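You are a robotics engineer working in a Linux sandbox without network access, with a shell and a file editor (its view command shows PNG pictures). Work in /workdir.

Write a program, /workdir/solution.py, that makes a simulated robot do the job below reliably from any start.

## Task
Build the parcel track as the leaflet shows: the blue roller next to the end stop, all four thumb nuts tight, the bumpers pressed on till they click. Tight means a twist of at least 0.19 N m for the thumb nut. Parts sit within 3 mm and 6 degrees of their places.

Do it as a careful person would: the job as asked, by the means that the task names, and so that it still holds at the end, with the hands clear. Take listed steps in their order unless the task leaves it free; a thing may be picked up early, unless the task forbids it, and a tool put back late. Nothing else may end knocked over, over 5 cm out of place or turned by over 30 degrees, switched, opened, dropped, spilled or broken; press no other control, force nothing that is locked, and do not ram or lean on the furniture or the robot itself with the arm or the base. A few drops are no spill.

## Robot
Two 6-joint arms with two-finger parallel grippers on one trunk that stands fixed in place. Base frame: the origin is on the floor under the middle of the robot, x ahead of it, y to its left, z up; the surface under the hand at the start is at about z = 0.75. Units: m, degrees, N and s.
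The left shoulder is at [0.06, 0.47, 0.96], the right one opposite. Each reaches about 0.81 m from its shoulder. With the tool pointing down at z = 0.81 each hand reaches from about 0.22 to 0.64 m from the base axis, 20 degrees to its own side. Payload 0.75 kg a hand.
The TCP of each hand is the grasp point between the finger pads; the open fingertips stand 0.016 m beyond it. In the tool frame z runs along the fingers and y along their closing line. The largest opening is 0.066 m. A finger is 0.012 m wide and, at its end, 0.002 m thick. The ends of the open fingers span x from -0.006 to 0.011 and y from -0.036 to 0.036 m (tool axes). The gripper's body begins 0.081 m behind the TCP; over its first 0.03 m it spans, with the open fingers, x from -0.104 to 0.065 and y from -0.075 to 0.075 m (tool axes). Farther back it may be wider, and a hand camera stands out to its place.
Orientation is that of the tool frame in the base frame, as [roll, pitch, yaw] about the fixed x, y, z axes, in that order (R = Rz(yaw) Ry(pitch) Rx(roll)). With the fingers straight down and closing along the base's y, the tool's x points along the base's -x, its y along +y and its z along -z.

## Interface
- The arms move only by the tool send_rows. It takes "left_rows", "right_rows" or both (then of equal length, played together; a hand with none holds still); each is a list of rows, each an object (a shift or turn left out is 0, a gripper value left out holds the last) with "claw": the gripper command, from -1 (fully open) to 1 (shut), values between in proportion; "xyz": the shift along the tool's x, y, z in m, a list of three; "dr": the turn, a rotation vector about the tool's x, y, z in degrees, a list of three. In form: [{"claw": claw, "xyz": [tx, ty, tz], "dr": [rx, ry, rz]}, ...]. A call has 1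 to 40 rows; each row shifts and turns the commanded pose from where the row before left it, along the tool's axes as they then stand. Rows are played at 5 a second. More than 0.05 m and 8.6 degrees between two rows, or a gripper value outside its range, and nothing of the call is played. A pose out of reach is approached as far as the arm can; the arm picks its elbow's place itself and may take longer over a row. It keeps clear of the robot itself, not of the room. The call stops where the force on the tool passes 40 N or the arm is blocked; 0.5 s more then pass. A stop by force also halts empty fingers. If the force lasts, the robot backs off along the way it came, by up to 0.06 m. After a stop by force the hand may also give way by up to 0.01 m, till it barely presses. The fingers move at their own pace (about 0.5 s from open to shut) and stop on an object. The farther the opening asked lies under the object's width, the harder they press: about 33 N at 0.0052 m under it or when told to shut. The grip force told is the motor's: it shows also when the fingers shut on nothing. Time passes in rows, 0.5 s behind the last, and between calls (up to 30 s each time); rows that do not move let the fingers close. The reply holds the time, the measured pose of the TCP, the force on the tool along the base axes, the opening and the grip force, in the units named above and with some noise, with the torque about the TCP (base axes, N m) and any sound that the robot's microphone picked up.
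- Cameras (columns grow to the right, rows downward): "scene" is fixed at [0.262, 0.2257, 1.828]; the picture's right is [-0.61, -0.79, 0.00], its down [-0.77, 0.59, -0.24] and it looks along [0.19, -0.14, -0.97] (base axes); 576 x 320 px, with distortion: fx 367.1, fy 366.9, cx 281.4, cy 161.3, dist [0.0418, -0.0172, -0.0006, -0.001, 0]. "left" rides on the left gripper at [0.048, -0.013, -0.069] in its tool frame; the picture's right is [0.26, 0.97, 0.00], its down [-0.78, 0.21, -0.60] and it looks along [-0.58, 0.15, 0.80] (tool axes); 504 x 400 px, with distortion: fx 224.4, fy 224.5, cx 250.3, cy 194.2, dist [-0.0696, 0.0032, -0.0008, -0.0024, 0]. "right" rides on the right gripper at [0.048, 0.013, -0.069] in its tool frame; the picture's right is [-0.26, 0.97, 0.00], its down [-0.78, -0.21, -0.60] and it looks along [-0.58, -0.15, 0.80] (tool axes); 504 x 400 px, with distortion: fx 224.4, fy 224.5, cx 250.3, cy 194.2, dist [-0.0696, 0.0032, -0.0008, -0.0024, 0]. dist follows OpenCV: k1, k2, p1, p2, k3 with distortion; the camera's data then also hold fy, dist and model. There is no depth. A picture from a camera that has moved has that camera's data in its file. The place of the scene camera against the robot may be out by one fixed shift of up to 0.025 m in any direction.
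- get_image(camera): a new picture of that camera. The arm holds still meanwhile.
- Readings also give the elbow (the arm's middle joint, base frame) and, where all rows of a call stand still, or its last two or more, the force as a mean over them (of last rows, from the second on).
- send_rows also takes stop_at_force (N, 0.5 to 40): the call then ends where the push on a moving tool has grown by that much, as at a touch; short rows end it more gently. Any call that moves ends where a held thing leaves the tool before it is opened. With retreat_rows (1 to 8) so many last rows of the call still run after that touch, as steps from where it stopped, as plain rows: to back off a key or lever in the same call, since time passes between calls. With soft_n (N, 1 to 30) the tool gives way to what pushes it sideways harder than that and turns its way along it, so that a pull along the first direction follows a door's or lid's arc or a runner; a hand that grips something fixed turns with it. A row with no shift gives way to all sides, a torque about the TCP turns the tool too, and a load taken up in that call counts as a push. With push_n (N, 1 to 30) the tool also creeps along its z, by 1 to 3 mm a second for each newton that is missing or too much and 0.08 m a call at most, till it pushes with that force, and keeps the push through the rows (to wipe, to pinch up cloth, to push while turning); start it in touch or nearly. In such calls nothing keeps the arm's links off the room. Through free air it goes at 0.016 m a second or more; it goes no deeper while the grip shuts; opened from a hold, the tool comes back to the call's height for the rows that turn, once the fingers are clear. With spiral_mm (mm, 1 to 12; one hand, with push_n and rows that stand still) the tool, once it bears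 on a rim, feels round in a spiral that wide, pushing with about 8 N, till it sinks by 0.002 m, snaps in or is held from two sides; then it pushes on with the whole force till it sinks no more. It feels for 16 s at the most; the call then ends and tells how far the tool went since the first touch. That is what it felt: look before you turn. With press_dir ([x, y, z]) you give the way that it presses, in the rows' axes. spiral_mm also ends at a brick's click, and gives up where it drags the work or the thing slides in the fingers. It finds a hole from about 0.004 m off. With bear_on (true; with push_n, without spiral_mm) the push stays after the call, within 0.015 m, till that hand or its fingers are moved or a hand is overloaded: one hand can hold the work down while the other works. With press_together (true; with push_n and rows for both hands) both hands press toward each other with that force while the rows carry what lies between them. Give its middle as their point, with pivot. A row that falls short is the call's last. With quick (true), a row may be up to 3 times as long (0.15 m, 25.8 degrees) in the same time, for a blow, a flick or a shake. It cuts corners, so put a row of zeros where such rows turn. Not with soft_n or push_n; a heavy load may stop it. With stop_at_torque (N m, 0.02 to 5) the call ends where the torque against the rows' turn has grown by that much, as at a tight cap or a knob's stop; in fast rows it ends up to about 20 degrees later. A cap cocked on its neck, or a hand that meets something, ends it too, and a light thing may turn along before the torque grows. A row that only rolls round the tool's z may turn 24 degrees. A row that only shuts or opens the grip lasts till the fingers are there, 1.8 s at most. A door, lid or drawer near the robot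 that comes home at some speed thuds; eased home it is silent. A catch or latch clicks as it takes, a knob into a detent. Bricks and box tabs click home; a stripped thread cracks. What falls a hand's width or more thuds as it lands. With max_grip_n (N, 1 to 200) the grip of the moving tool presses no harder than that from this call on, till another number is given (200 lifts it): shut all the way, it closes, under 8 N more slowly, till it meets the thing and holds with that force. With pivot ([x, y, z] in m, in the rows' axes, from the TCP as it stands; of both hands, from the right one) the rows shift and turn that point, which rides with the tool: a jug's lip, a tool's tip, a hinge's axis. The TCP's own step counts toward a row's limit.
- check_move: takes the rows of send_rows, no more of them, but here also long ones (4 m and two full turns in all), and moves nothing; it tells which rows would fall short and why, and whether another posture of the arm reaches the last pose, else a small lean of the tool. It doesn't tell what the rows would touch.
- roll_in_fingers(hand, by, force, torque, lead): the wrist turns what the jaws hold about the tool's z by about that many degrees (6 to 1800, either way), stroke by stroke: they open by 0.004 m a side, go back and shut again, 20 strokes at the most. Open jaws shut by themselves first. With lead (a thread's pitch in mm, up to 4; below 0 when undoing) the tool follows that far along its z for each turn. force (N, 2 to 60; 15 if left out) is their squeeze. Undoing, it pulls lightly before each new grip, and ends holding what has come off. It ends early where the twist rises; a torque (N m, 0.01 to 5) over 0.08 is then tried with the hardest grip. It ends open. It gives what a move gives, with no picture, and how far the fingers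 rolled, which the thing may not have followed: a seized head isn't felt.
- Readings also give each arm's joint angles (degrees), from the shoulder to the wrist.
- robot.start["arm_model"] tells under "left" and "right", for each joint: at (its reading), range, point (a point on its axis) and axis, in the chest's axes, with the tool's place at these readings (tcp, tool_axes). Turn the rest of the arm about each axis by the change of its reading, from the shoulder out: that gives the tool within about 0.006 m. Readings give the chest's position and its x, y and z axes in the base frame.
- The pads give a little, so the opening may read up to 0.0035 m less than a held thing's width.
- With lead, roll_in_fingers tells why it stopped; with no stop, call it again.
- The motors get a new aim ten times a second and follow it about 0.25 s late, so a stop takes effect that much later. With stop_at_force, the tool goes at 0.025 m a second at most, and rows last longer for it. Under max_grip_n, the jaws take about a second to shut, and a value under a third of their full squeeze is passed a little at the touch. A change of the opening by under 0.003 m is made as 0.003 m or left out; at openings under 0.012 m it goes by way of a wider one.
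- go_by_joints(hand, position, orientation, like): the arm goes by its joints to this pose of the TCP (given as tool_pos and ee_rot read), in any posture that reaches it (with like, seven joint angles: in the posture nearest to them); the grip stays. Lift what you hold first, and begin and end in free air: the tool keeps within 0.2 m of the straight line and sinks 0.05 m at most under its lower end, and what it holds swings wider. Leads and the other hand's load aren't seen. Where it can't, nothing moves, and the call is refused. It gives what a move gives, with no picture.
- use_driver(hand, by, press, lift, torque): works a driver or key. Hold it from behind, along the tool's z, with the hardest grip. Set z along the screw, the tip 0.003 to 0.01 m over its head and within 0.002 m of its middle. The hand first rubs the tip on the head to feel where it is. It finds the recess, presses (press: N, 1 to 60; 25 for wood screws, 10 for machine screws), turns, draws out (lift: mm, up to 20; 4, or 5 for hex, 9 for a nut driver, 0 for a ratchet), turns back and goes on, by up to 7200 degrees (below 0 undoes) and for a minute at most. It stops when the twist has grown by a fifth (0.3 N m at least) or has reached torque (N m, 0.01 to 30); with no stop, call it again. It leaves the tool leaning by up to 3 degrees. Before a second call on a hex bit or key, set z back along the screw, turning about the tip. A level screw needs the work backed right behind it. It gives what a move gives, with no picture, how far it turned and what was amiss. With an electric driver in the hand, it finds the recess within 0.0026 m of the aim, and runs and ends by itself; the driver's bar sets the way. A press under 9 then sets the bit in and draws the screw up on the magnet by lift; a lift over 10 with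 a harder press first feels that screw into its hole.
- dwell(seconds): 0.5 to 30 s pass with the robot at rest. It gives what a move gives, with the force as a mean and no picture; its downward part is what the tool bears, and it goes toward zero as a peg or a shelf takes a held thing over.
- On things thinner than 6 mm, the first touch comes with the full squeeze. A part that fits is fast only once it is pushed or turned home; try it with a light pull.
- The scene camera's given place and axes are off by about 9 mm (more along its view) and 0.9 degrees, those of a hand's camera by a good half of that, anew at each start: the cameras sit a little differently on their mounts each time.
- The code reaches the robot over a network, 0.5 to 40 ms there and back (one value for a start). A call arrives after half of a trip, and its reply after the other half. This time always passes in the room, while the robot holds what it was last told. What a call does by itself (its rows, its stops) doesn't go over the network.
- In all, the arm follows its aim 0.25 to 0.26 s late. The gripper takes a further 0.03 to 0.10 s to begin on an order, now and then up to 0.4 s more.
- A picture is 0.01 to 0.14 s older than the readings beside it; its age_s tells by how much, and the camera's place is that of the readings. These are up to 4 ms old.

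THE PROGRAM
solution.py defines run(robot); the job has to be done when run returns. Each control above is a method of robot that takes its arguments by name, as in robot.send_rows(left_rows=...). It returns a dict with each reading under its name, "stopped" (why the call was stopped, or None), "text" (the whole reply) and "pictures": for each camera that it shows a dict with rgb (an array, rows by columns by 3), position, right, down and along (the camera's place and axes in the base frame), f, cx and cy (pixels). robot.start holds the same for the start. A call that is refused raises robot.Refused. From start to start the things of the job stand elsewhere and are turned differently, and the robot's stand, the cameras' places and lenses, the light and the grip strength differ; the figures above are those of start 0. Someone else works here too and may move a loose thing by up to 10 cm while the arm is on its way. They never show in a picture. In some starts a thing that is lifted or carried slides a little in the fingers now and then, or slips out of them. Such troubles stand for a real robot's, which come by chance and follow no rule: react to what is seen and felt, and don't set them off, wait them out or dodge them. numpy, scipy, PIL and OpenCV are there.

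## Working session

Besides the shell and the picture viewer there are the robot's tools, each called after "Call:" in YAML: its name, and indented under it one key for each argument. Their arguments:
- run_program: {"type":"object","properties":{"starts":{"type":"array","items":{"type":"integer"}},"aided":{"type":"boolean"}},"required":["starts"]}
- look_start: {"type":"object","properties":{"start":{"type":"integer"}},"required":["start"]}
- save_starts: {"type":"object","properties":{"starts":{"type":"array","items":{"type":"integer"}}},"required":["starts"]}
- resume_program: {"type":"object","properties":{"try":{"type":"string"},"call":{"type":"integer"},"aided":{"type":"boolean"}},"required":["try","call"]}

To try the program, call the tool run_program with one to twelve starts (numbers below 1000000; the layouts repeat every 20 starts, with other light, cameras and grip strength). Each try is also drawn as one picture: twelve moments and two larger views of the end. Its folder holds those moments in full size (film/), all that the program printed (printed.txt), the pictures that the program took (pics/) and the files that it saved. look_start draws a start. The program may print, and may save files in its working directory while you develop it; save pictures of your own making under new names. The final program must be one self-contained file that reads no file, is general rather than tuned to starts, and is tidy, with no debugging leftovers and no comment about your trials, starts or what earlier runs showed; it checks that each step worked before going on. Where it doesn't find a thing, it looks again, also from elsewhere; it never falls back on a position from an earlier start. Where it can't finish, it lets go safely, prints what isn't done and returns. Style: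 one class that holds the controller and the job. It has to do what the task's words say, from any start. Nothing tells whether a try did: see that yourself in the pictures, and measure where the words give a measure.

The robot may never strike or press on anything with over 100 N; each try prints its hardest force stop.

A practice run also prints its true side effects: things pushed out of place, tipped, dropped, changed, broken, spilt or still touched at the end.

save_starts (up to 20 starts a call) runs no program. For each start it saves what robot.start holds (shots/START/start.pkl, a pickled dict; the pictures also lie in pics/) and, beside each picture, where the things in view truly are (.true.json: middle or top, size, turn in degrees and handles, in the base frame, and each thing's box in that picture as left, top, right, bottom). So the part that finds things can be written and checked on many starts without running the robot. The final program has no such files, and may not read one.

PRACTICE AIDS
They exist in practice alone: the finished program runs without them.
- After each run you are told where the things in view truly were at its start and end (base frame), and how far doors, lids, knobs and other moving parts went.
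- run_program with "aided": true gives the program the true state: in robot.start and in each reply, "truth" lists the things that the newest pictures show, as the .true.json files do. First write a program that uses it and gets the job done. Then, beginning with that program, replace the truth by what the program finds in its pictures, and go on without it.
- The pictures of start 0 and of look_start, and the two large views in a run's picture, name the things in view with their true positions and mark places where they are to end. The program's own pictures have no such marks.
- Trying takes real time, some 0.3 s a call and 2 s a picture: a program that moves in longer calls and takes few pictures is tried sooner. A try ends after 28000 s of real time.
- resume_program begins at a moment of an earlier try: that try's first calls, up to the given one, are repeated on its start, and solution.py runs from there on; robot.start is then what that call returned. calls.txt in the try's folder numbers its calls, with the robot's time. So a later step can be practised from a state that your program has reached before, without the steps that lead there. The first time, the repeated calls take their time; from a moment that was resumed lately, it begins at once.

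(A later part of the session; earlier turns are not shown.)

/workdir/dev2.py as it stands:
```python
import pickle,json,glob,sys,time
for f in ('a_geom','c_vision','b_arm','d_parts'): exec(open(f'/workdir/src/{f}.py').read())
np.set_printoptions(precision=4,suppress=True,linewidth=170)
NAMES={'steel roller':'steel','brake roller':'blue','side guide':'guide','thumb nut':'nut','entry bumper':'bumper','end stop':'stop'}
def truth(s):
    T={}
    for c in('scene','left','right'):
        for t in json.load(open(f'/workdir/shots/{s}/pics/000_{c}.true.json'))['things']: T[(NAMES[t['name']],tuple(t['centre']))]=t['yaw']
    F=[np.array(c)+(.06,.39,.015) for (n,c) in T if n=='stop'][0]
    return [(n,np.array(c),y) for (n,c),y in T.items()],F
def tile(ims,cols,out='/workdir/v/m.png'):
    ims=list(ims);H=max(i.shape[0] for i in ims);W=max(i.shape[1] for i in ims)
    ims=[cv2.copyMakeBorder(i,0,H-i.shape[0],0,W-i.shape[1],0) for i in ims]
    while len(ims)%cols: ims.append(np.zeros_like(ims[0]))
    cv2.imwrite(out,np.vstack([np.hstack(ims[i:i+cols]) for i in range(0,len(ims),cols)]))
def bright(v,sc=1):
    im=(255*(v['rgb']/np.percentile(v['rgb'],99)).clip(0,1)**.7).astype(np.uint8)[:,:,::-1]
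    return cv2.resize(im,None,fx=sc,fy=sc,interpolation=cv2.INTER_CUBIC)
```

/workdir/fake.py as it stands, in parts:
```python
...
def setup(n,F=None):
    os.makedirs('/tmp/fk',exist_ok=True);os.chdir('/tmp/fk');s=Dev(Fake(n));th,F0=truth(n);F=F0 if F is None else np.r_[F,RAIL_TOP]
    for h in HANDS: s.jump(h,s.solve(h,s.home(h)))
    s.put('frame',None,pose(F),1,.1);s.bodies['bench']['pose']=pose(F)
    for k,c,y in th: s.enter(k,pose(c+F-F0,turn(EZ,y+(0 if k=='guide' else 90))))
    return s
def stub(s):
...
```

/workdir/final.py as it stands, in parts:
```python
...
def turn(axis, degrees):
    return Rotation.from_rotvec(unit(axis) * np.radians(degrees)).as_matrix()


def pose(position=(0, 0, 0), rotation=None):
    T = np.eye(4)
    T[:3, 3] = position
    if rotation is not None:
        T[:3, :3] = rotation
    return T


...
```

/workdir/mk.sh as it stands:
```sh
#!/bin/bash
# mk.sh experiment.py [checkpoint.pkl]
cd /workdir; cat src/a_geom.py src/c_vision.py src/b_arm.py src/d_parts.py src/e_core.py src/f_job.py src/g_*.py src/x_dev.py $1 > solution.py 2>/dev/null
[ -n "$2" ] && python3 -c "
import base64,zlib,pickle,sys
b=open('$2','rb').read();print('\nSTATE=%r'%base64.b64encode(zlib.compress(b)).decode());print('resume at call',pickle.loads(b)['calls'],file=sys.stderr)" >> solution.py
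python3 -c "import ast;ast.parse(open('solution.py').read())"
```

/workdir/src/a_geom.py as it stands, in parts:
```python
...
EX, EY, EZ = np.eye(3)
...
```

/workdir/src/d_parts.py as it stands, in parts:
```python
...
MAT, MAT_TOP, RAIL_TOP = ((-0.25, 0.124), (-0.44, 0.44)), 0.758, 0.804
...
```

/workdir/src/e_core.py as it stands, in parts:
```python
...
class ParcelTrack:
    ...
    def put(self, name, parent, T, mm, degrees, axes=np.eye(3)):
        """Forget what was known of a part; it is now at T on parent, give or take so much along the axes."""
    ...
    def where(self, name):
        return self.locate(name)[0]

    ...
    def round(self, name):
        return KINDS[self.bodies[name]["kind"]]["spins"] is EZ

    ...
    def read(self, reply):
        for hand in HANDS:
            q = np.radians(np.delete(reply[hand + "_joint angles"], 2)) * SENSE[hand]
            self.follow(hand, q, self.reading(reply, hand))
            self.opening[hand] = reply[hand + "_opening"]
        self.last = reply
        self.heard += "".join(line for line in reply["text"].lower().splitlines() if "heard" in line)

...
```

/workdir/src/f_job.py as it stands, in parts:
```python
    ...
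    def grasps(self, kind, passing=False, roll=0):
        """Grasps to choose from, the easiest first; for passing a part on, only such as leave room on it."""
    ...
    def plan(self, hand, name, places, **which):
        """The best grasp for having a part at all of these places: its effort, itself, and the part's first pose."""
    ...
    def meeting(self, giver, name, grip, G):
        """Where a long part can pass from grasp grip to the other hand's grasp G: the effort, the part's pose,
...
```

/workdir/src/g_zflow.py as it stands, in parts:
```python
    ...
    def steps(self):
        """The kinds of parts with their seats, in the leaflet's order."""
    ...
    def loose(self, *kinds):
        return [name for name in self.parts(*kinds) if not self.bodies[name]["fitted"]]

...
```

```bash
cd /workdir && cat src/g_stray.py src/g_zflow.py src/d_parts.py
```

```text
    # ------------------------------------------------------------ parts that have gone astray

    def refute(self, name):
        """A close look does not show a part where it was thought to be."""
        self.bodies[name]["lost"] = True
        self.mirages.append((self.bodies[name]["kind"], self.where(name)[:3, 3]))
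        raise RuntimeError(f"{name} is not where it was")

    def refuted(self, kind, T):
        return any(k == kind and np.linalg.norm(T[:2, 3] - at[:2]) < 0.015 for k, at in self.mirages)

    def visit(self, name, distance):
        """Point the nearer hand's camera at a loose part, and tell which hand that is."""
        at = self.where(name)[:3, 3]
        hand = HANDS[int(at[1] < 0)]
        self.park(other(hand))
        self.face(hand, at, distance, EZ if self.round(name) else self.axis(name), dip=0.8)
        return hand

    def rake_strokes(self, name, U, relief):
        """Strokes that get a part at U out of a tight spot: the cost, the tool's first pose, and its way. The part
        is pushed from behind or, where the fingertips don't fit behind a guide, lengthwise past the frame's end."""
        kind, mat = self.bodies[name]["kind"], inverse(self.where("bench")) @ U
        length, width, height = KINDS[kind]["size"]
        footprint = skin(KINDS[kind]["solids"], 0.005) * (1, 1, 0) + (0, 0, 0.0125 - height / 2)
        crowding = sum(self.intrusion(relief, carry(U, footprint + y * EY)).any() for y in np.arange(8) * 0.01)
        if crowding > 5 or not inside(carry(mat, footprint + 0.05 * EY), MAT).all():
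            return
        strokes = [(10 * abs(offset) - 900 * behind, (offset, -width / 2 - behind, 0), 0.05 * EY, (0, -20, 20, -40, 40))
                   for offset in ([0] if self.round(name) else length * np.arange(-3, 4) * 0.15)
                   for behind in (0.012, 0.009, 0.006, 0.004, 0.002, -0.002, -0.004)]
        for ahead in (EX, -EX) if kind == "guide" else ():
            if not self.intrusion(relief, carry(U, footprint * (1, 0.3, 1) + 0.11 * ahead))[0]:
                strokes += [(300 * y - 2 - 10 * abs(carry(mat, 0.11 * ahead)[1]), y * EY - (length / 2 + 0.012) * ahead,
                             0.12 * ahead, ahead[0] * np.array([15, 25])) for y in (0, 0.002, 0.004)]
        for (cost, tips, way, leans), roll in itertools.product(strokes, (0, 10, 20, 25, 30)):
            for lean, heading in itertools.product(leans, (0, 180)):
                T = pose(tips + (0.007 - height / 2) * EZ, turn(EX, -roll) @ turn(EY, -lean) @ turn(EZ, heading))
                yield cost + crowding + roll / 20 + abs(lean) / 40, U @ T @ pinch(np.zeros(3), 0, 0), U[:3, :3] @ way

    def rake(self, name):
        """Push a part that lies too tight for a grip into the open with the shut fingertips.
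        The step fails all the same, so that it is begun anew."""
        if not self.look(self.visit(name, 0.17), name):
            self.refute(name)
        kind, relief, here = self.bodies[name]["kind"], self.relief([name]), level(self.where(name), "frame")
        options = [(cost + self.effort(hand, T, relief, 0), hand, T, way)
                   for yaw in range(0, 360, 30 if self.round(name) else 180)
                   for cost, T, way in self.rake_strokes(name, here @ pose(rotation=turn(EZ, yaw)), relief)
                   for hand in HANDS if kind != "stop"]
        for cost, hand, T, way in sorted(options, key=rating):
            if np.isfinite(cost) and all(np.isfinite(self.effort(hand, pose(share * way) @ T, relief, 0))
                                         for share in np.linspace(0, 1, 16)):
                self.log("RAKE", cost, hand, (inverse(self.lying(name)) @ T)[:3, 3], T[:3, 2], way)  # DEV
                over = raised(T, KINDS[kind]["size"][2])
                self.park(other(hand))
                self.travel(hand, raised(T, 0.04), claw=1)
                self.look(hand, name, wary=False)
                self.glide(hand, over, 0.005)
                self.settle(hand, over, 0.0008)
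                self.glide(hand, T, 0.003, free=False)
                self.glide(hand, pose(way) @ T, 0.003, free=False)
                self.glide(hand, raised(pose(way - 0.008 * unit(way)) @ T, 0.05), 0.008)
                break
        raise RuntimeError(f"neither hand can get at {name}")

    def find_fallen(self, kind):
        """Look for a missing guide or end stop on top of other things, by its colour; find how the loose ones lie."""
        for hand in HANDS:
            self.park(hand)
        view, bench = self.picture("scene"), self.where("bench")
        camera, rolls = self.where(view["name"]), (45, 90, 135) if kind == "stop" else (0,)
        if self.missing(kind):
            view["blind"] = view["robot"] | silhouette(view, camera, self.things(["frame"] + self.parts("steel")), 1)
            turns = [R @ turn(EX, roll) for R in postures(kind, False)[0][1] for roll in rolls]
            hits = search(view, camera, KINDS[kind]["solids"], RAIL_TOP - 0.015,
                          bench[:2, 3:] + ((-0.24, 0.1), (-0.43, 0.3)), turns, 0.0025, bench, (0, 1, 1))
            self.log("FALLEN", [(round(s, 2), T[:3, 3]) for s, T in hits[:4]])  # DEV
            for T in [T for score, T in hits if score > (0.8 if self.refuted(kind, T) else 0.6)][:1]:
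                self.enter(kind, T)
        for name in self.loose(kind):
            if self.bodies[name]["parent"] is None:
                T, eye = level(self.where(name), kind), camera[:3, 3]
                T[:3, 3] += (eye - T[:3, 3]) * (RAIL_TOP - 0.015 - T[2, 3]) / (eye[2] - T[2, 3])
                self.put(name, None, T, (7, 7, 18), (7, 7, 3 if kind == "guide" else 5), T[:3, :3])
                (self.pin_down_guide if kind == "guide" else self.pin_down_stop)(name, view)

    def find_roll(self, name, rolls):
        """Look at a long part from the side, and match it from whichever roll explains the picture best."""
        view = self.picture(self.visit(name, 0.2))
        self.measure(view, "frame")
        body, options = self.bodies[name], []
        unrolled = body["pose"]
        for roll in rolls:
            body["pose"] = unrolled @ pose(rotation=turn(EX, roll))
            self.measure(view, name, least=np.inf)
            options.append((view["fit"]["count"] * (1 - abs(roll) / 360 * (body["kind"] == "guide")), body["pose"]))
        body["pose"] = max(options, key=rating)[1]
        if not self.measure(view, name):
            self.refute(name)
        return view

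    def pin_down_stop(self, name, from_above):
        """Find how the end stop lies; its upper edge counts as its top."""
        self.find_roll(name, range(-90, 90, 15))
        self.measure(from_above, name)
        T = self.where(name) @ pose(rotation=turn(EX, 180 * (self.where(name)[2, 2] < 0)))
        corners = carry(T, KINDS["stop"]["solids"][0]["hull"])
        self.log("STOP", T[:3, 3], T[2, :3], corners[:, 2].min(), self.tru(name))  # DEV
        self.put(name, None, raised(T, max(0, MAT_TOP + 0.0006 - corners[:, 2].min())), (1.5, 1.5, 1), 1)

    def pin_down_guide(self, name, from_above):
        """Find how a guide lies; with no holes on top it lies on its side."""
        self.measure(from_above, name)
        view = self.find_roll(name, (0, -18, 18, -36, 36))
        T, flat = self.where(name), MAT_TOP + KINDS["guide"]["size"][2] / 2
        if T[2, 3] < flat + 0.004:
            T = pose((*T[:2, 3], flat), level(T, "guide")[:3, :3])
        self.log("HOLES", self.shows_holes(view, T), T[:3, 3], T[2, :3], self.tru(name))  # DEV
        self.put(name, None, T @ pose(rotation=turn(EX, 0 if self.shows_holes(view, T) else 90)), (1.5, 1.5, 1), 0.6)

    def shows_holes(self, view, T):
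        """Whether the top of a guide at T has a dark spot wherever a hole should be in sight."""
        for x in (-STUD_Y, STUD_Y):
            patch = np.stack(np.meshgrid(x + np.linspace(-0.014, 0.014, 29), (-0.002, 0, 0.002), 0.007), -1)[:, :, 0]
            pixels = project(view, carry(inverse(self.where(view["name"])) @ T, patch))
            if within(view, pixels).all() and not sample(view["robot"].astype(np.float32), pixels).any():
                brightness = sample(view["rgb"].sum(2), pixels).mean(0)
                if brightness.min() > 0.7 * np.percentile(brightness, 70):
                    return False
        return True

    # ------------------------------------------------------------ the job

    def fit_long(self, name, seat):
        """Put a roller, the end stop or a guide into its seat; a guide slides down its studs by itself."""
        kind = self.bodies[name]["kind"]
        entry = dict(stop=STOP_DEPTH, guide=STUD_TOP).get(kind, ROLLER_ENTRY)
        drop = 0 if kind != "guide" else 0.014 if seat[0, 3] > 0 else 0.004
        hand = self.fetch(name, self.where("frame") @ raised(seat, drop))
        heights = [entry - drop - 0.004, 0.0035]
        self.thread(hand, name, raised(seat, drop), entry - drop, heights[heights[0] < 0.006:])
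        self.release(hand, name, "frame", self.where("frame") @ seat)
        self.confirm(hand, name, seat)
        self.park(other(hand))

    def steps(self):
        """The kinds of parts with their seats, in the leaflet's order."""
        slots = [pose((0, y, -0.008)) for y in SLOT_Y]
        roller = self.choose("steel", 0)
        near = sum(self.plan("left", roller, [self.where("frame") @ slot])[0] < 3.5 for slot in slots[:6])
        return ([("steel", slot) for slot in slots[:near][::-1] + slots[near:6]]
                + [("blue", slots[6]), ("stop", pose((0, STOP_Y, 0.031 - STOP_DEPTH)))]
                + [("guide", pose((x, 0, 0.007), turn(EZ, 90))) for x in (RAIL_X, -RAIL_X)]
                + [("nut", pose((x, y, 0.023))) for y in (-STUD_Y, STUD_Y) for x in (RAIL_X, -RAIL_X)]
                + [("bumper", pose((x, PEG_Y, 0.011))) for x in (RAIL_X, -RAIL_X)])

    def loose(self, *kinds):
        return [name for name in self.parts(*kinds) if not self.bodies[name]["fitted"]]

    def choose(self, kind, attempt):
        """The part to fit next; one that is on the frame or on other things comes first."""
        for dip in (0.92, 0.75, 0.98):
            if not self.loose(kind):
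                self.survey()
                self.seek(kind, dip=dip)
        middle = carry(self.where("frame"), (RAIL_X if kind == "guide" else -0.15, 0, 0))
        names = sorted(self.loose(kind), key=lambda name: np.linalg.norm(self.where(name)[:3, 3] - middle))
        if not names:
            raise RuntimeError(f"no {KINDS[kind]['title']} is to be found")
        aloft = [name for name in names if self.where(name)[2, 3] > MAT_TOP + KINDS[kind]["size"][2] / 2 + 0.006]
        return (aloft or names)[attempt % len(aloft or names)]

    def dropped_in(self, kind, seat):
        """Look whether a part that has gone missing is in its seat; tells whether that finishes the step."""
        T = self.where("frame") @ seat
        name, hand = self.enter(kind, T), HANDS[int(T[1, 3] < 0)]
        body = self.bodies[name]
        self.put(name, "frame", T, (2, 2, 4), 2)
        self.face(hand, self.landmark(hand, name, seat), 0.15, self.axis(name))
        body["lost"] = self.look(hand, name, wary=False) < 0.55
        body["fitted"] = not body["lost"] and not self.round(name) and self.sits(name, seat)
        return body["fitted"]

    def fit(self, kind, seat, attempt):
        """One try at filling a seat."""
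        for hand in HANDS:
            self.bias[hand][:] = 0
            if self.adrift[hand]:
                self.park(hand)
        begun = any(self.bodies[name]["parent"] for name in self.loose(kind))
        if attempt and self.missing(kind) and not begun and self.dropped_in(kind, seat):
            return
        if attempt and KINDS[kind]["spins"] is None:
            self.find_fallen(kind)
        dict(nut=self.fit_nut, bumper=self.fit_bumper).get(kind, self.fit_long)(self.choose(kind, attempt), seat)
        self.jostle()

    def accomplish(self, kind, seat):
        for attempt in range(9):
            try:
                if attempt:
                    self.let_go()
                    self.survey()
                return self.fit(kind, seat, attempt)
            except self.troubles as trouble:
                reason = str(trouble)
        raise RuntimeError(reason)

    def let_go(self):
        """Put down what the hands hold, or leave it where it sticks, and take them out of the way."""
        for hand in sorted(HANDS, key=lambda h: self.held[h] is not None):
            name, low = self.held[hand], self.where(hand)[2, 3] < RAIL_TOP + 0.08
            self.relax(hand)
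            if not name or not self.holds(hand, name):
                if name:
                    self.held[hand], self.bodies[name]["lost"] = None, True
                self.jaws(hand, self.opening[hand] + 0.01)
            elif low and self.round(name) and not self.comes_up(hand):
                self.release(hand, name, "frame", pose(self.where(name)[:3, 3]))
                low = False
            if low:
                self.lift(hand, 0.035)
            if self.held[hand]:
                self.set_down(hand, name)
            self.park(hand)

    def build(self):
        try:
            self.prepare()
            for kind, seat in self.steps():
                self.accomplish(kind, seat)
        except self.troubles as trouble:
            print(f"Stopped: {trouble}.")
        try:
            self.let_go()
        except self.troubles as trouble:
            print(f"The hands are not clear: {trouble}.")
        for kind, shape in KINDS.items():
            missing = shape["count"] - len(self.parts(kind)) + len(self.loose(kind))
            if missing:
                print(f"Not fitted: {missing} x {shape['title']}.")
# ---------------------------------------------------------------- the kit

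# Colours of each material's top and flank in a picture whose mat is as bright as given here.
PAINT = dict(mat=((100, 114, 110), (73, 76, 73)), table=((150, 142, 105), (100, 95, 70)),
             wood=((140, 110, 70), (95, 75, 48)), robot=((35, 35, 35), (30, 30, 30)),
             rail=((145, 153, 156), (65, 72, 73)), floor=((69, 75, 78), (32, 37, 36)),
             chrome=((190, 192, 192), (135, 138, 138)),
             steel=((185, 190, 190), (135, 140, 140)), peg=((130, 136, 134), (93, 97, 95)),
             black=((35, 38, 38), (35, 38, 38)), blue=((63, 107, 175), (38, 62, 100)),
             guide=((200, 170, 60), (125, 105, 35)), hole=((60, 50, 15), (60, 50, 15)),
             nut=((43, 45, 47), (36, 38, 40)), bore=((11, 12, 13), (11, 12, 13)),
             brass=((160, 125, 40), (75, 56, 22)),
             bumper=((194, 99, 45), (165, 84, 38)), stop=((155, 60, 51), (135, 50, 42)))

# The frame's origin is its middle at the height of the rails' tops; x runs across it and y along it.
MAT, MAT_TOP, RAIL_TOP = ((-0.25, 0.124), (-0.44, 0.44)), 0.758, 0.804
RAIL_X, STUD_Y, PEG_Y, STOP_Y, SLOT_PITCH = 0.076, 0.115, 0.184, -0.182, 0.046
SLOT_Y = SLOT_PITCH * np.arange(3, -4, -1)
STUD_TOP, PEG_TOP, FLOOR, STOP_DEPTH, ROLLER_ENTRY = 0.0235, 0.017, -0.0365, 0.026, 0.021

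# Heights over its seat at which a nut meets the stud and its thread, the thread's pitch, and the twist asked for.
NUT_ENTRY, THREAD, PITCH, TIGHT = 0.0095, 0.006, 0.001, 0.19

# The tilts at which a nut can rest on the mat with the heights of its middle, the steps in which it is righted,
# and how far its knob is from its middle.
NUT_RESTS, NEXT_TILT, KNOB = {0: 0.009, 38: 0.011, 90: 0.0126, 180: 0.009}, {180: 90, 90: 0, 38: 0}, 0.003


def frame_solids():
    bottom, groove = MAT_TOP - RAIL_TOP, -0.012
    solids = [box((-0.068, 0.068), (-0.2, 0.2), (bottom, FLOOR), "floor")]
    for x in (-RAIL_X, RAIL_X):
        xs = (x - 0.008, x + 0.008)
        sides = [[(0.2, groove), (0.2, 0)]]
        for y in SLOT_Y:
            sides += [[(y + s * 0.0047, groove), (y + s * 0.0047, -0.004), (y + s * 0.0063, 0)] for s in (1, -1)]
        sides += [[(STOP_Y + s * 0.0036, groove), (STOP_Y + s * 0.0036, -0.003), (STOP_Y + s * 0.0055, 0)]
                  for s in (1, -1)] + [[(-0.2, groove), (-0.2, 0)]]
        solids += [polyhedron([(a, b, c) for a in xs for b, c in first + second], "rail")
                   for first, second in zip(sides[::2], sides[1::2])]
        solids += [box(xs, (-0.2, 0.2), (bottom, -STOP_DEPTH), "rail"),
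                   box(xs, (STOP_Y + 0.0036, 0.2), (-STOP_DEPTH, groove), "rail"),
                   box(xs, (-0.2, STOP_Y - 0.0036), (-STOP_DEPTH, groove), "rail"),
                   box(np.sign(x) * np.array([0.0845, 0.087]), (STOP_Y - 0.012, STOP_Y + 0.012), (bottom, 0), "rail")]
        solids += [cylinder((x, y, 0), (x, y, STUD_TOP), 0.0025, "steel", step=0.0015) for y in (-STUD_Y, STUD_Y)]
        solids.append(cylinder((x, PEG_Y, 0), (x, PEG_Y, PEG_TOP), 0.0037, "peg", rims=(0,), step=0.0015))
    return solids


def bench_solids():
    """Mat, table and the ledge behind them, in the axes that the frame has at first."""
    top = MAT_TOP - RAIL_TOP
    return [box(*MAT, (top - 0.008, top), "mat", edges=False),
            box((-0.272, 0.15), (-0.8, 0.8), (top - 0.05, top - 0.008), "table", edges=False),
            box((0.124, 0.133), (-0.44, 0.44), (top, top + 0.026), "wood", edges=False)]


def roller_solids(paint):
    return [cylinder((-0.0642, 0, 0), (0.0642, 0, 0), 0.013, paint, step=0.002),
            cylinder((-0.066, 0, 0), (0.066, 0, 0), 0.0108, paint, sides=False, step=0.001),
            cylinder((-0.0662, 0, 0), (0.0662, 0, 0), 0.0093, "black", sides=False, step=0.0015),
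            cylinder((-0.0828, 0, 0), (0.0828, 0, 0), 0.0039, "chrome", step=0.0015)]


def bore(x, mouth, radius, paint):
    return cylinder((x, 0, 0.75 * mouth), (x, 0, 1.006 * mouth), radius, paint, rims=(1,), sides=False, step=0.001)


# Each part has its origin in its middle, its length along x and its width, between the fingers, along y.
# It looks the same when turned about spins, and counts as found where its template matches with that score.
KINDS = dict(
    stop=dict(title="end stop",
              solids=[box((-0.0824, 0.0824), (-0.0024, 0.0024), (-0.0304, 0.0304), "stop")],
              count=1, size=(0.166, 0.006, 0.062), spins=None, score=0.64),
    guide=dict(title="side guide",
               solids=[box((-0.155, 0.155), (-0.0075, 0.0075), (-0.007, 0.007), "guide")]
               + [bore(x, z, 0.0037, "hole") for x in (-STUD_Y, STUD_Y) for z in (0.007, -0.007)],
               count=2, size=(0.31, 0.015, 0.014), spins=None, score=0.66),
    blue=dict(title="blue roller",
              solids=roller_solids("blue"), count=1, size=(0.166, 0.026, 0.026), spins=EX, score=0.6),
    steel=dict(title="steel roller",
               solids=roller_solids("chrome"), count=6, size=(0.166, 0.026, 0.026), spins=EX, score=0.53),
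    bumper=dict(title="bumper",
                solids=[cylinder((0, 0, -0.01), (0, 0, 0.008), 0.0139, "bumper", step=0.001),
                        cylinder((0, 0, -0.011), (0, 0, 0.01), 0.012, "bumper", sides=False, step=0.001),
                        cylinder((0, 0, 0.01), (0, 0, 0.011), 0.008, "bumper", rims=(1,), sides=False, step=0.001)],
                count=2, size=(0.028, 0.028, 0.022), spins=EZ, score=0.78),
    nut=dict(title="thumb nut",
             solids=[cylinder((0, 0, -0.003), (0, 0, 0.008), 0.0126, "nut", step=0.001),
                     cylinder((0, 0, -0.0035), (0, 0, 0.009), 0.0116, "nut", sides=False, step=0.001),
                     cylinder((0, 0, -0.009), (0, 0, -0.0035), 0.0068, "brass", rims=(0,), step=0.001),
                     bore(0, 0.009, 0.0032, "bore"), bore(0, -0.009, 0.0032, "bore")],
             count=4, size=(0.025, 0.025, 0.018), spins=EZ, score=0.78))


def postures(kind, toppled):
    """The heights of its middle at which a part may lie on the mat, each with the turns that it may have there."""
    if KINDS[kind]["spins"] is not EZ:
        return [(KINDS[kind]["size"][2] / 2, [turn(EZ, yaw) for yaw in range(0, 180, 5 if kind == "guide" else 10)])]
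    if kind != "nut" or not toppled:
        return [(KINDS[kind]["size"][2] / 2, [np.eye(3)])]
    return [(height, [turn(EZ, yaw) @ turn(EY, tilt) for yaw in range(0, 360, 15 if tilt % 180 else 360)])
            for tilt, height in NUT_RESTS.items()]


def variants(kind):
    """Turns that leave a part looking the same and that a grasp may make use of."""
    if kind in ("nut", "bumper"):
        return [pose(rotation=turn(EZ, a)) for a in range(0, 360, 10)]
    rolls = range(-36, 37, 4) if kind in ("steel", "blue") else [0]
    return [pose(rotation=turn(EZ, a) @ turn(EX, b)) for a in (0, 180) for b in rolls]


def pinch(point, lean, depth):
    """The pose of a leaning tool whose fingertips reach so far past a point."""
    R = turn(EY, -lean) @ DOWN
    return pose(point - R @ (0.0025, 0, 0.016 - depth), R)


def grasp(kind, lean, offset, rise, roll):
    """The tool's pose on a part: leaning along it, offset from its middle, drawn back and rolled about its length."""
    height, depth, lowest = dict(steel=(0, 0.007, -0.008), blue=(0, 0.007, -0.008), stop=(0.002, 0.008, -0.008),
                                 guide=(0, 0.005, -0.0045), nut=(KNOB, 0.007, -0.005),
                                 bumper=(0.002, 0.008, -0.006))[kind]
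    if roll % 90:
        depth, lowest = 0.008, -1
    elif roll and kind == "stop":
        height, lowest = 0, -0.0018
    T = pinch((offset, 0, height), lean, depth)
    T[2, 3] += max(0, lowest - carry(T, FINGERTIP)[:, 2].min()) + rise
    return pose(rotation=turn(EX, roll)) @ T


def tipping_grasps(first, last, leans=(10, 5, 0, 15, 20), depths=(0.006, 0.004, 0.002)):
    """Grasps with their costs that lean one way on a nut at its first tilt, and the other way at its last."""
    return [(0.012 / depth, pose(rotation=turn(EZ, 90 - 90 * side))
             @ pinch(KNOB * EZ, lean + side * (first + last) / 2, depth))
            for depth in depths for lean in leans for side in (1, -1)]


def level(T, kind):
    """The pose of a part that lies flat, with the heading and place that T has."""
    heading = np.arctan2(T[1, 0], T[0, 0]) if kind not in ("nut", "bumper") else 0.0
    return pose(T[:3, 3], about_z(heading))
```

```bash
cd /workdir && cat src/g_nuts.py src/x_dev.py; cat t112.py; cat e19.py; cat e12.py
```

```text
    # ------------------------------------------------------------ nuts and bumpers

    def take(self, hand, name, G):
        """Pick up a small part with grasp G. Where it lies badly for that, move it to a better spot first."""
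        kind = self.bodies[name]["kind"]
        cost, U = self.stance(hand, kind, self.lying(name), G, self.relief([name]))
        if cost > 5:
            plans = {mover: self.plan(mover, name, [self.lying(name)]) for mover in HANDS}
            mover = min(HANDS, key=lambda h: plans[h][0])
            if plans[mover][1] is None:
                self.rake(name)
            self.park(other(mover))
            self.pick(mover, name, *plans[mover][1:])
            self.set_down(mover, name, (hand, G))
            cost, U = self.stance(hand, kind, self.lying(name), G, self.relief([name]))
        if U is None:
            raise RuntimeError(f"the {hand} hand cannot get at {name}")
        self.park(other(hand))
        self.pick(hand, name, G, U)

    def inspect(self, name):
        """Look at a nut on the mat from close by, and take it to lie in the way that explains the picture best."""
        solids, best = KINDS["nut"]["solids"], (1.15, None)
        view, region = self.picture(self.visit(name, 0.15)), np.add.outer(self.where(name)[:2, 3], (-0.02, 0.02))
        self.measure(view, "frame")
        camera, bench, others = self.where(view["name"]), self.where("bench"), self.setting(view, name)
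        for height, turns in postures("nut", toppled=True):
            for R in turns:
                for score, T in search(view, camera, solids, MAT_TOP + height, region, [R], 0.0025, bench)[:1]:
                    fit = align(view, camera, [(solids, T)], others, T[:3, 3], spread((3, 3, 1), (0.5, 0.5, 6)), 200)
                    T = motion(fit["twist"] * (1, 1, 0, 0, 0, 1), T[:3, 3]) @ T
                    best = max(best, (score + fit["share"] - 0.08 * (R[2, 2] < 0.9), T), key=rating)
        if best[1] is not None:
            self.put(name, None, best[1], (2, 2, 0.3), (0.3, 0.3, 4))

    def tipping(self, hand, name, tilt, goal):
        """The best way for a hand to bring a nut from one tilt to another, such that it can go on from there:
        the effort, the hand, the grasp and the nut's first and last pose."""
        relief, here, opening = self.relief([name]), self.where(name), self.room("nut")
        places, best = [], (np.inf, hand, None, None, None)
        for spot, yaw in itertools.product([here] + self.free_spots(name, relief)[::3], range(0, 360, 15)):
            V = pose((*spot[:2, 3], MAT_TOP + NUT_RESTS[goal]), turn(EZ, yaw) @ turn(EY, goal))
            onward = tipping_grasps(goal, NEXT_TILT[goal], [10], [0.002]) if goal else []
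            places.append((min((self.effort(hand, V @ G, relief, opening) for _, G in onward), default=0), V))
        for cost, G in tipping_grasps(tilt, goal):
            more, U = self.stance(hand, "nut", here, G, relief)
            for later, V in places:
                total = cost + more + later
                if total < best[0] and total + self.effort(hand, V @ G) < best[0]:
                    best = min(best, (total + self.effort(hand, V @ G, relief, opening), hand, G, U, V), key=rating)
        return best

    def stand_up(self, name):
        """See that a nut stands on its collar. A toppled one is righted by a quarter turn at a time, and is moved
        first where it lies badly for that."""
        for _ in range(6):
            self.inspect(name)
            tilt = min(NUT_RESTS, key=lambda angle: abs(np.cos(np.radians(angle)) - self.axis(name)[2]))
            if not tilt:
                return
            ways = [min((self.tipping(hand, name, tilt, goal) for hand in HANDS), key=rating)
                    for goal in (NEXT_TILT[tilt], tilt)]
            _, hand, G, U, V = ways[int(ways[0][0] > ways[1][0] + 8)]
            if G is None:
                self.rake(name)
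            self.park(other(hand))
            self.pick(hand, name, G, U)
            self.set_down(hand, name, spots=[V])
        raise RuntimeError(f"{name} cannot be stood up")

    def arc(self, hand, centre, G, relief):
        """The best clockwise stroke that grasp G can make about an upright axis: its cost, its first and last
        heading, and those of its easiest stretch."""
        headings, best = np.arange(0, -720, -2.5), (np.inf, 0, 0)
        costs = [min(1e6, self.effort(hand, pose(centre, turn(EZ, a)) @ G, relief, self.room("nut")))
                 for a in headings[:144]]
        sums = np.cumsum(np.r_[0, costs, costs])

        def means(steps):
            return (sums[steps + 1:] - sums[:-steps - 1]) / (steps + 1)

        for steps in range(5, 61):
            first = means(steps)[:144].argmin()
            if means(steps)[first] < 1e3:
                best = min(best, (60 / steps + means(steps)[first] / 4, first, steps))
        cost, first, steps = best
        fewer = min(steps, 18)
        easy = first + means(fewer)[first:first + steps - fewer + 1].argmin()
        return cost, headings[[first, first + steps]], headings[[easy, easy + fewer]]

    def spanner(self, name, seat):
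        """The hand and the grasp that turn a nut on its stud best."""
        centre, relief = carry(self.where("frame"), seat[:3, 3]), self.relief([name])
        cost, hand, G = min(((cost / 3 + self.arc(hand, centre, G, relief)[0], hand, G)
                             for hand in HANDS for cost, G in self.grasps("nut")), key=rating)
        if not np.isfinite(cost):
            raise RuntimeError(f"neither hand can turn {name} on its stud")
        return hand, G

    def heading(self, hand, G, near):
        """The heading, as near to a given one as whole turns allow, that the hand gives a nut held with grasp G."""
        R = self.where(hand)[:3, :3] @ G[:3, :3].T
        return near + (np.degrees(np.arctan2(R[1, 0], R[0, 0])) - near + 180) % 360 - 180

    def swing(self, hand, centre, G, last, free=True, opening=None):
        """Take the tool round an upright axis to a heading, once the fingers have an opening.
        Tells how far it went clockwise."""
        first = self.heading(hand, G, last)
        path = [self.reach(hand, pose(centre, turn(EZ, heading)) @ G, 0.006)
                for heading in np.linspace(first, last, int(abs(last - first) / 7.9) + 2)[1:]]
        if opening is None:
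            self.drive(hand, path, free)
        else:
            self.drive(hand, path, free, claw_for(opening), pause=2)
        return first - self.heading(hand, G, last)

    def twist(self, hand):
        """The clockwise twist about the upright that the hand exerts, joint friction included."""
        return self.last[hand + "_torque"][2]

    def start_nut(self, hand, name, seat):
        """Set a held nut on its stud and turn it till a light pull shows that the thread has taken."""
        body = self.bodies[name]
        centre = carry(self.where("frame"), seat[:3, 3])
        cost, _, (first, last) = self.arc(hand, centre + THREAD * EZ, inverse(body["pose"]), self.relief())
        if not np.isfinite(cost):
            raise RuntimeError(f"{name} sits badly in the fingers")
        over = self.line_up(hand, name, seat, NUT_ENTRY, pose(centre, turn(EZ, first)))
        for attempt in range(12):
            G = inverse(body["pose"])
            axis = (over(THREAD, beside(attempt)) @ body["pose"])[:3, 3]
            self.settle(hand, over(NUT_ENTRY + 0.004, beside(attempt)))
            for depth in (0.003, 0.005, 0.007):
                self.glide(hand, over(THREAD - depth, beside(attempt)), 0.003, free=False)
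                if self.height_over(name, seat) < THREAD + 0.0006 or self.last[hand + "_contact_force"][2] > 9:
                    break
            body.update(turned=self.swing(hand, axis - depth * EZ, G, last, free=False), running=None)
            if not self.comes_up(hand) and self.holds(hand, name):
                self.jaws(hand, self.room("nut"))
                self.held[hand] = None
                return self.put(name, "frame", self.where("frame") @ raised(seat, THREAD), (0.3, 0.3, 0.5), 0.3)
            self.lift(hand, 0.007, 0.004)
            self.swing(hand, axis + (NUT_ENTRY + 0.005 - THREAD) * EZ, G, first)
            self.watch(hand, name, touched=True)
        raise RuntimeError(f"{name} does not take on its stud")

    def screw(self, hand, name, seat, G):
        """Turn a started nut down stroke by stroke, till the twist has grown well beyond what is asked for.

        The last strokes are made in short steps, whose twists are held against that of the freely running nut.
        Where the strokes drag the frame, the hand leans a little the other way."""
        body, beyond, origin = self.bodies[name], 0, self.where(name)[:3, 3]
        _, wide, easy = self.arc(hand, carry(self.where("frame"), seat[:3, 3]), G, self.relief([name]))
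        for _ in range(250):
            left = 360 * THREAD / PITCH - body["turned"]
            height = max(0, PITCH * left / 360)
            self.put(name, "frame", self.where("frame") @ raised(seat, height), (0.3, 0.3, 0.6), 0.3)
            if beyond > 0.12 or left < -900:
                break
            probing = left < (70 if body["running"] is not None else 600)
            first, last = easy if probing else wide
            self.swing(hand, self.where(name)[:3, 3], G, first, opening=self.room("nut"))
            self.jostle()
            self.look(hand, name, wary=False)
            centre, twists = self.where(name)[:3, 3], []
            for tolerance in (0.0015, 0.0028):
                self.settle(hand, pose(centre, turn(EZ, first)) @ G, tolerance, 2)
            centre = centre + np.clip(0.5 * (origin - centre), -0.002, 0.002) * (1, 1, 0)
            steps = max(3, int(np.ceil((first - last) / 7.5)))
            for heading in np.linspace(first, last, steps + 1)[1:] if probing else [max(last, first - left + 55)]:
                body["turned"] += self.swing(hand, centre, G, heading, free=False, opening=None if twists else 0)
                if not self.holds(hand, name):
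                    raise RuntimeError(f"{name} is not between the fingers")
                twists.append(self.twist(hand))
                if probing and body["running"] is not None:
                    beyond += max(0, twists[-1] - body["running"] - TIGHT)
                if beyond > 0.12:
                    break
            if probing and body["running"] is None:
                body["running"] = np.percentile(twists, 75)
        self.jaws(hand, self.room("nut"))
        self.lift(hand, 0.03)
        if beyond <= 0.12:
            raise RuntimeError(f"{name} does not get tight")

    def fit_nut(self, name, seat):
        hand, G = self.spanner(name, seat)
        if self.bodies[name]["parent"] == "frame":
            heading = self.arc(hand, carry(self.where("frame"), seat[:3, 3]), G, self.relief([name]))[2][0]
            self.seize(hand, name, G, pose(self.where(name)[:3, 3], turn(EZ, heading)))
        else:
            self.stand_up(name)
            self.take(hand, name, G)
            self.start_nut(hand, name, seat)
        self.screw(hand, name, seat, G)
        self.confirm(hand, name, seat)

    def clicked(self):
        return "snap" in self.heard or "click" in self.heard

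    def push_home(self, hand, name, seat):
        """Bear on a bumper's top with the shut fingertips, harder and harder, till it clicks."""
        if not self.look(hand, name) or np.linalg.norm(self.ends_over(name, seat).mean(0)[:2]) > 0.005:
            self.bodies[name]["lost"] = True
            raise RuntimeError(f"{name} is not on its peg")
        R = self.where(hand)[:3, :3]
        tip = min(FINGERTIP @ R.T, key=lambda corner: corner[2])
        home = pose(carry(self.where("frame") @ seat, (0, 0, KINDS["bumper"]["size"][2] / 2)) - tip, R)
        self.glide(hand, raised(home, 0.02), claw=1)
        self.settle(hand, raised(home, 0.018))
        self.glide(hand, home, 0.004, free=False)
        for newtons in (10, 16, 21, 25, 28, 31, 33, 33):
            if not self.clicked() and self.where(hand)[2, 3] > home[2, 3] - 0.005:
                self.press(hand, newtons)
        self.relax(hand)
        self.glide(hand, raised(home, 0.028), 0.006, free=False)
        self.jaws(hand, 0.066)
        if not self.clicked():
            raise RuntimeError(f"{name} does not click")

    def fit_bumper(self, name, seat):
        """Slip a bumper over its peg, and press it on from above, since it would slide in the fingers."""
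        plans = {hand: self.plan(hand, name, [self.where("frame") @ seat]) for hand in HANDS}
        hand = min(HANDS, key=lambda h: plans[h][0])
        _, G, U = plans[hand]
        if G is None:
            raise RuntimeError(f"neither hand can bring {name} to its peg")
        if self.bodies[name]["parent"] == "frame":
            self.travel(hand, U @ raised(G, 0.04), claw=-1)
        else:
            self.take(hand, name, G)
            self.heard = ""
            self.thread(hand, name, seat, PEG_TOP, [PEG_TOP - 0.0035])
            for newtons in (8, 12):
                self.press(hand, newtons)
            self.release(hand, name, "frame", self.where("frame") @ raised(seat, 0.003))
        if not self.clicked():
            self.push_home(hand, name, seat)
        self.confirm(hand, name, seat)
import pickle,time
np.set_printoptions(precision=4,suppress=True,linewidth=170)
NAMES={'steel roller':'steel','brake roller':'blue','side guide':'guide','thumb nut':'nut','entry bumper':'bumper','end stop':'stop'}
STD='clock,tool_pos,ee_rot,contact_force,torque,opening,gripper_force,joint angles,elbow,chest position,chest axes,truth,mean force,right joints allow a turn about the tool\'s z of,left joints allow a turn about the tool\'s z of,'.split(',')
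def mmdeg(d): return '[%s|%s]'%(' '.join('%.1f'%(x*1e3) for x in d[:3]),' '.join('%.1f'%np.degrees(x) for x in d[3:]))
RING=[]
class Dev(ParcelTrack):
    def __init__(s,robot,state=None):
        s.n=0;s.truth=[];s.moves=[];s.sends=[];s.logf=open('log.txt','w');s.calls=0
        class R:
            start=robot.start;Refused=robot.Refused
            def __getattr__(_,k):
                def f(**kw):
                    r=getattr(robot,k)(**kw);s.calls+=1;s.truth=r.get('truth',s.truth)
                    if k=='get_image': s.raw=r['pictures'][kw['camera']]
                    else:
                        ex=[l for l in r['text'].split('\n') if l.split(':')[0].replace('left_','').replace('right_','') not in STD]
                        if ex or r['stopped']: s.log('  TEXT',k,ex,r['stopped'])
                    return r
                return f
        if state: s.adrift=dict.fromkeys(HANDS,False);s.frame_seen=False;s.__dict__.update(state);s.robot=R();s.troubles=(RuntimeError,ValueError,robot.Refused);s.moves=[];s.sends=[]
        else: super().__init__(R())
    def checkpoint(s,tag):
        d={k:v for k,v in s.__dict__.items() if k not in('robot','troubles','logf','moves','sends','raw')};d['last']={k:v for k,v in s.last.items() if k!='pictures'}
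        pickle.dump(d,open('ck_%s.pkl'%tag,'wb'));s.log('CHECKPOINT',tag)
    def believe(s,hand,aim):
        if hand in s.aim: s.log('  BELIEVE',hand,np.round(np.degrees(aim-s.aim[hand]),1))
        super().believe(hand,aim)
    def log(s,*a): print('%d %.0f'%(s.calls,s.last['clock']),*a,file=s.logf,flush=True)
    def picture(s,eye):
        v=super().picture(eye);s.n+=1;v['n']=s.n
        im=(255*(v['rgb']/np.percentile(v['rgb'],99)).clip(0,1)**.7).astype(np.uint8)[:,:,::-1]
        v['im']=cv2.resize(im,None,fx=2,fy=2,interpolation=cv2.INTER_CUBIC);s.flush(v)
        RING.append((s.n,pickle.dumps(dict(raw=s.raw,eye=eye,truth=s.truth,state={k:getattr(s,k) for k in('q','opening','held','mount','aim')},cov=s.cov.astype(np.float32),bodies={k:{a:b for a,b in d.items() if a!='solids'} for k,d in s.bodies.items()}))));del RING[:-14]
        if eye=='scene': open('v%03d.pkl'%s.n,'wb').write(RING[-1][1])
        return v
    def spill(s):
        for n,b in RING: open('v%03d.pkl'%n,'wb').write(b)
    def flush(s,v): cv2.imwrite('v%03d.jpg'%v['n'],v['im'] if v['name'][0]=='s' else v['im'][::-1,::-1])
    def err(s,name):
        k=s.bodies[name].get('kind');p=s.where(name)[:3,3]
        c=[np.array(t['centre']) for t in s.truth if NAMES.get(t['name'])==k]
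        return np.round((p-min(c,key=lambda c:np.linalg.norm(c-p)))*1e3,1) if c else ''
    def tru(s,name):
        k=s.bodies[name].get('kind');p=s.where(name)[:3,3];c=[t for t in s.truth if NAMES.get(t['name'])==k]
        return {a:b for a,b in min(c,key=lambda t:np.linalg.norm(np.array(t['centre'])-p)).items() if a not in('box','name','size')} if c else None
    def measure(s,v,name,*a,**k):
        t=time.process_time();r=super().measure(v,name,*a,**k);f=v['fit']
        s.log('  v%03d'%v['n'],v['name'][0],name,'ok' if r else 'NO','%.2f'%f['share'],f['count'],mmdeg(f['twist']),'far %.1f'%f.get('far',0),'SHIFTED' if v['shifted'] else '',s.err(name) if 'kind' in s.bodies[name] else '','%.1fs'%(time.process_time()-t),*(['RIVALS',v['rivals']] if len(v.get('rivals',[]))>1 else []))
        for p,g in zip(f.get('pixels',[]),f.get('good',[])): cv2.circle(v['im'],tuple(np.round(((p+.5)*2-.5)*16).astype(int)),18,((0,255,0) if name=='frame' else (255,255,0)) if g else (0,0,255),-1,cv2.LINE_AA,4)
        s.flush(v);return r
    def drive(s,hand,path,free=True,claw=None,pause=0):
        q0=s.q[hand];way=s.lead(hand,path)[1];super().drive(hand,path,free,claw,pause)
        s.moves.append((hand,q0,path[-1],s.aim[hand],s.q[hand],way,len(path),free,s.held[hand],s.last[hand+'_contact_force']))
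        s.log('    drive',hand[0],len(path),mmdeg(difference(s.where(hand),s.tool_at(hand,path[-1]))),np.round(np.degrees(s.q[hand]-path[-1]),2),way.astype(int),'F',s.last[hand+'_contact_force'])
    def send(s,hand,aims,claws=None,free=True):
        q0=s.q[hand];a0=s.aim[hand];super().send(hand,aims,claws,free)
        s.sends.append(dict(hand=hand,q0=q0,a0=a0,aims=aims,q=s.q[hand],F=s.last[hand+'_contact_force'],T=s.last[hand+'_torque'],t=s.last['clock'],call=s.calls,held=s.held[hand],op=s.opening[hand]))
    def fit(s,kind,seat,attempt):
        if not attempt: s.k=getattr(s,'k',0)+1
        s.log('STEP',s.k,kind,seat[:3,3],attempt)
        try: super().fit(kind,seat,attempt)
        except Exception as e:
            s.spill();import traceback;s.log('FAIL',s.k,kind,e,[f.name for f in traceback.extract_tb(e.__traceback__) if f.name not in('f','fit')]);s.fails=getattr(s,'fails',0)+1
            if s.fails>12: raise SystemError('too many')
            raise
        s.checkpoint('%02d'%s.k)
    def let_go(s):
        try: super().let_go()
        except RuntimeError as e:
            import traceback;s.log('FAIL','let_go',e,[f.name for f in traceback.extract_tb(e.__traceback__) if f.name not in('f','fit')]);raise
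    def twist(s,hand):
        r=super().twist(hand);n=[n for n in s.parts('nut') if 'turned' in s.bodies[n] and np.linalg.norm(s.where(n)[:3,3]-s.where(hand)[:3,3])<.04]
        s.log('    tw %.2f'%r,'turned %.0f'%s.bodies[n[0]]['turned'] if n else '',s.last[hand+'_torque'],s.last[hand+'_contact_force'],s.opening[hand]);return r
    def look(s,eye,name,wary=True):
        r=super().look(eye,name,wary)
        if s.bodies[name]['kind']=='nut' and 'turned' in s.bodies[name] and s.bodies[name]['parent']=='frame': s.log('    NUT',s.tru(name),'%.0f'%s.bodies[name]['turned'],'at',np.round(s.where(name)[:3,3],4))
        return r
    def dump(s):
        for h in HANDS: s.log(h,'offset',np.round(np.degrees(s.bodies[h]['offset']),2),'base',mmdeg(difference(s.where(h+' base'),shoulder(h))),'mount',mmdeg(difference(s.bodies[h+' camera']['pose'],s.mount[h])))
        if 'frame' in s.bodies: s.log('frame',mmdeg(difference(s.where('frame'),np.eye(4))))
def traced(n):
    def f(s,*a,**k):
        s.log('>',n,*[x for x in a if isinstance(x,(str,float,int))]);r=getattr(ParcelTrack,n)(s,*a,**k)
        if n=='plan' and r[1] is not None: s.log('  plan %.1f'%r[0],'grasp',np.round(r[1][:3,3]*1e3),'tool z',np.round((r[2]@r[1])[:3,2],2),'q',np.round(np.degrees(s.solve(a[0],r[2]@r[1]))))
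        if n in('jaws','press','relax'): s.log('    op',s.opening[a[0]],s.last[a[0]+'_gripper_force'],'F',s.last[a[0]+'_contact_force'],s.last[a[0]+'_torque'],'at',np.round(s.where(a[0])[:3,3],4))
        if n in('height_over','misfit'): s.log('    '+n+' %.1f'%(r*1e3))
        if n=='face': s.log('    face',a[0],*(('dist %.0f'%(1e3*np.linalg.norm(carry(r,s.mount[a[0]][:3,3])-a[1])),np.round(r[:3,:3]@LINE_OF_SIGHT,2),np.round(np.degrees(s.q[a[0]]))) if r is not None else ('NONE',)))
        if n=='sits': s.log('    sits',r,np.round(1e3*(np.abs(carry(inverse(a[1])@inverse(s.where('frame'))@s.where(a[0]),s.ends(a[0])))-np.abs(s.ends(a[0]))).ravel(),1))
        if n=='spanner': s.log('  spanner',r[0],'lean %.1f'%np.degrees(np.arccos(-r[1][2,2])),r[1][:3,3],*s.arc(r[0],carry(s.where('frame'),a[1][:3,3]),r[1],s.relief([a[0]])))
        if n in('inspect','set_down'): m=a[n=='set_down'];s.log('    AXIS',np.round(s.axis(m),2),s.err(m),s.tru(m))
        if n.startswith('fit_'): s.log('DONE',a[0],s.tru(a[0]))
        return r
    setattr(Dev,n,f)
for n in 'fetch grip find_fingers find_frame learn_arm spot plan pick insert thread line_up release jaws press relax park height_over travel hand_over fit_long fit_nut fit_bumper screw start_nut take spanner sits confirm face survey seek push_home seize comes_up set_down inspect stand_up dropped_in rake pin_down_stop pin_down_guide find_fallen'.split():
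    if hasattr(ParcelTrack,n): traced(n)
def run(robot):
    import base64,zlib
    s=Dev(robot,pickle.loads(zlib.decompress(base64.b64decode(STATE))) if 'STATE' in globals() else None)
    try: experiment(s)
    except Exception:
        import traceback;s.spill();print(traceback.format_exc().splitlines()[-1]);s.log(traceback.format_exc())
    s.dump()
# offline: plans for a stop lying flat, in all layouts
import sys;sys.argv=['x'];__name__='x'
exec(open('/workdir/fake.py').read())
rng=np.random.default_rng(1)
for n in (0,1,2,5,13,4,6,8,7,10):
    s=setup(n);stub(s);F=s.where('frame');todo=s.steps()
    for kind,seat in todo[:7]:
        m=s.loose(kind)[0];s.put(m,'frame',F@seat,1,.6);s.bodies[m]['fitted']=True
    seat=todo[7][1];up=s.plan('right','stop 1',[s.where('stop 1'),F@seat]);o=['%d up %.1f'%(n,up[0]),np.round(up[1][:3,3]*1e3),'%.0f'%np.degrees(np.arcsin(up[1][0,2]))]
    for roll in (70,-70,90,-90):
        T=pose(F[:3,3]*(1,1,0)+(-.01,-.29,MAT_TOP+.0215+.031*abs(np.cos(np.radians(roll)))),turn(EZ,rng.uniform(-20,20))@turn(EX,roll))
        s.put('stop 1',None,T,1,1);res=[]
        t=time.time()
        for g,k in (HANDS,HANDS[::-1]):
            a=s.plan(g,'stop 1',[T],passing=True,roll=90);b=s.plan(k,'stop 1',[F@seat],passing=True)
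            if a[1] is not None and b[1] is not None:
                m=s.meeting(g,'stop 1',a[1],b[1]);res.append('%s %.0f+%.0f+%.0f'%(g[0],a[0],b[0],m[0]))
            else: res.append('%s %.0f+%.0f'%(g[0],a[0],b[0]))
        o.append(' | '+' '.join(res))
    print(*o,flush=True)
def experiment(s):
    # goes on from a later call of the same try; the first attempt counts as failed
    s.read(s.robot.start)
    for h in HANDS: s.jump(h,s.solve(h,s.home(h)))
    fit=s.fit;s.checkpoint=lambda t:0
    def again(kind,seat,attempt):
        if not attempt: s.k+=1;raise RuntimeError('forced')
        return fit(kind,seat,attempt)
    s.fit=again
    s.accomplish(*s.todo[s.k]);print('done')
def experiment(s):
    if not hasattr(s,'todo'): s.prepare();s.todo=s.steps();s.checkpoint('00')
    for kind,seat in s.todo[getattr(s,'k',0):]: s.accomplish(kind,seat)
    for h in HANDS: s.park(h)
    s.picture('scene');print('all done')
```

```bash
cd /workdir && cat > t113.py <<'EOF'
# offline: double hand-over of a stop lying flat
import sys;sys.argv=['x'];__name__='x'
exec(open('/workdir/fake.py').read())
rng=np.random.default_rng(1)
for n in (0,1,2,5,13,4,6,8,7,10):
    s=setup(n);stub(s);F=s.where('frame');todo=s.steps()
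    for kind,seat in todo[:7]:
        m=s.loose(kind)[0];s.put(m,'frame',F@seat,1,.6);s.bodies[m]['fitted']=True
    seat=todo[7][1];o=[n]
    third=s.plan('right','stop 1',[F@seat],passing=True);o+=['third %.1f'%third[0],np.round(third[1][:3,3]*1e3) if third[1] is not None else None]
    for roll in (70,-90):
        T=pose(F[:3,3]*(1,1,0)+(-.01,-.29,MAT_TOP+.0215+.031*abs(np.cos(np.radians(roll)))),turn(EZ,rng.uniform(-20,20))@turn(EX,roll))
        s.put('stop 1',None,T,1,1);t=time.time()
        a=s.plan('right','stop 1',[T],passing=True,roll=90);o+=['| first %.1f'%a[0]]
        if a[1] is None or third[1] is None: continue
        o+=[np.round(a[1][:3,3]*1e3)]
        for c,G in s.grasps('stop',True)[:6:2]:
            o+=['%.0f/%.0f: %.0f+%.0f'%(G[0,3]*1e3,np.degrees(np.arcsin(G[0,2])),s.meeting('right','stop 1',a[1],G)[0],s.meeting('left','stop 1',G,third[1])[0])]
        o+=['%.0fs'%(time.time()-t)]
    print(*o,flush=True)
EOF
./mk.sh e12.py; OMP_NUM_THREADS=1 timeout 550 python3 t113.py
```

```text
0 third 2.1 [-40.   0.  10.] | first 2.5 [-40.  16.   0.] -40/20: 5+inf -43/40: 5+inf -45/50: 5+4 3s | first 3.3 [-40. -17.   0.] -40/20: 5+inf -43/40: 6+inf -45/50: 6+4 2s
1 third 2.2 [-40.   0.  10.] | first 3.0 [-40.  17.   0.] -40/20: 5+inf -43/40: 5+inf -45/50: 5+4 3s | first 4.0 [-40. -17.   0.] -40/20: 5+inf -43/40: 6+inf -45/50: 6+4 2s
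2 third 2.1 [-40.   0.  10.] | first 2.8 [-40.  17.   0.] -40/20: 5+inf -43/40: 5+inf -45/50: 5+4 2s | first 2.7 [-40. -16.   0.] -40/20: 5+inf -43/40: 6+inf -45/50: 6+4 2s
5 third 2.1 [-40.   0.  10.] | first 2.1 [-40.  16.   0.] -40/20: 5+inf -43/40: 5+inf -45/50: 5+4 2s | first 2.5 [-40. -16.   0.] -40/20: 5+inf -43/40: 6+inf -45/50: 6+4 2s
13 third 2.1 [-40.   0.  10.] | first 2.5 [-40.  16.   0.] -40/20: 5+inf -43/40: 5+inf -45/50: 5+4 2s | first 2.5 [-40. -16.   0.] -40/20: 5+inf -43/40: 6+inf -45/50: 6+4 2s
4 third 2.1 [-40.   0.  10.] | first 2.3 [-40.  16.   0.] -40/20: 5+inf -43/40: 5+inf -45/50: 5+4 3s | first 3.4 [-40. -16.   0.] -40/20: 5+inf -43/40: 6+inf -45/50: 6+4 3s
6 third 2.1 [-40.   0.  10.] | first 2.6 [-40.  16.   0.] -40/20: 5+inf -43/40: 5+inf -45/50: 5+4 3s | first 3.4 [-40. -16.   0.] -40/20: 5+inf -43/40: 6+inf -45/50: 6+4 3s
8 third 2.2 [-40.   0.  10.] | first 2.9 [-40.  17.   0.] -40/20: 5+inf -43/40: 5+inf -45/50: 5+4 3s | first 3.7 [-40. -16.   0.] -40/20: 5+inf -43/40: 6+inf -45/50: 6+4 3s
7 third 2.3 [-40.   0.  10.] | first 3.0 [-40.  17.   0.] -40/20: 5+inf -43/40: 5+inf -45/50: 5+4 3s | first 4.1 [-40. -16.   0.] -40/20: 5+inf -43/40: 6+inf -45/50: 7+4 3s
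10 third 2.1 [-40.   0.  10.] | first 2.9 [-40.  17.   0.] -40/20: 5+inf -43/40: 5+inf -45/50: 5+4 3s | first 2.8 [-40. -16.   0.] -40/20: 5+inf -43/40: 6+inf -45/50: 6+4 3s
```

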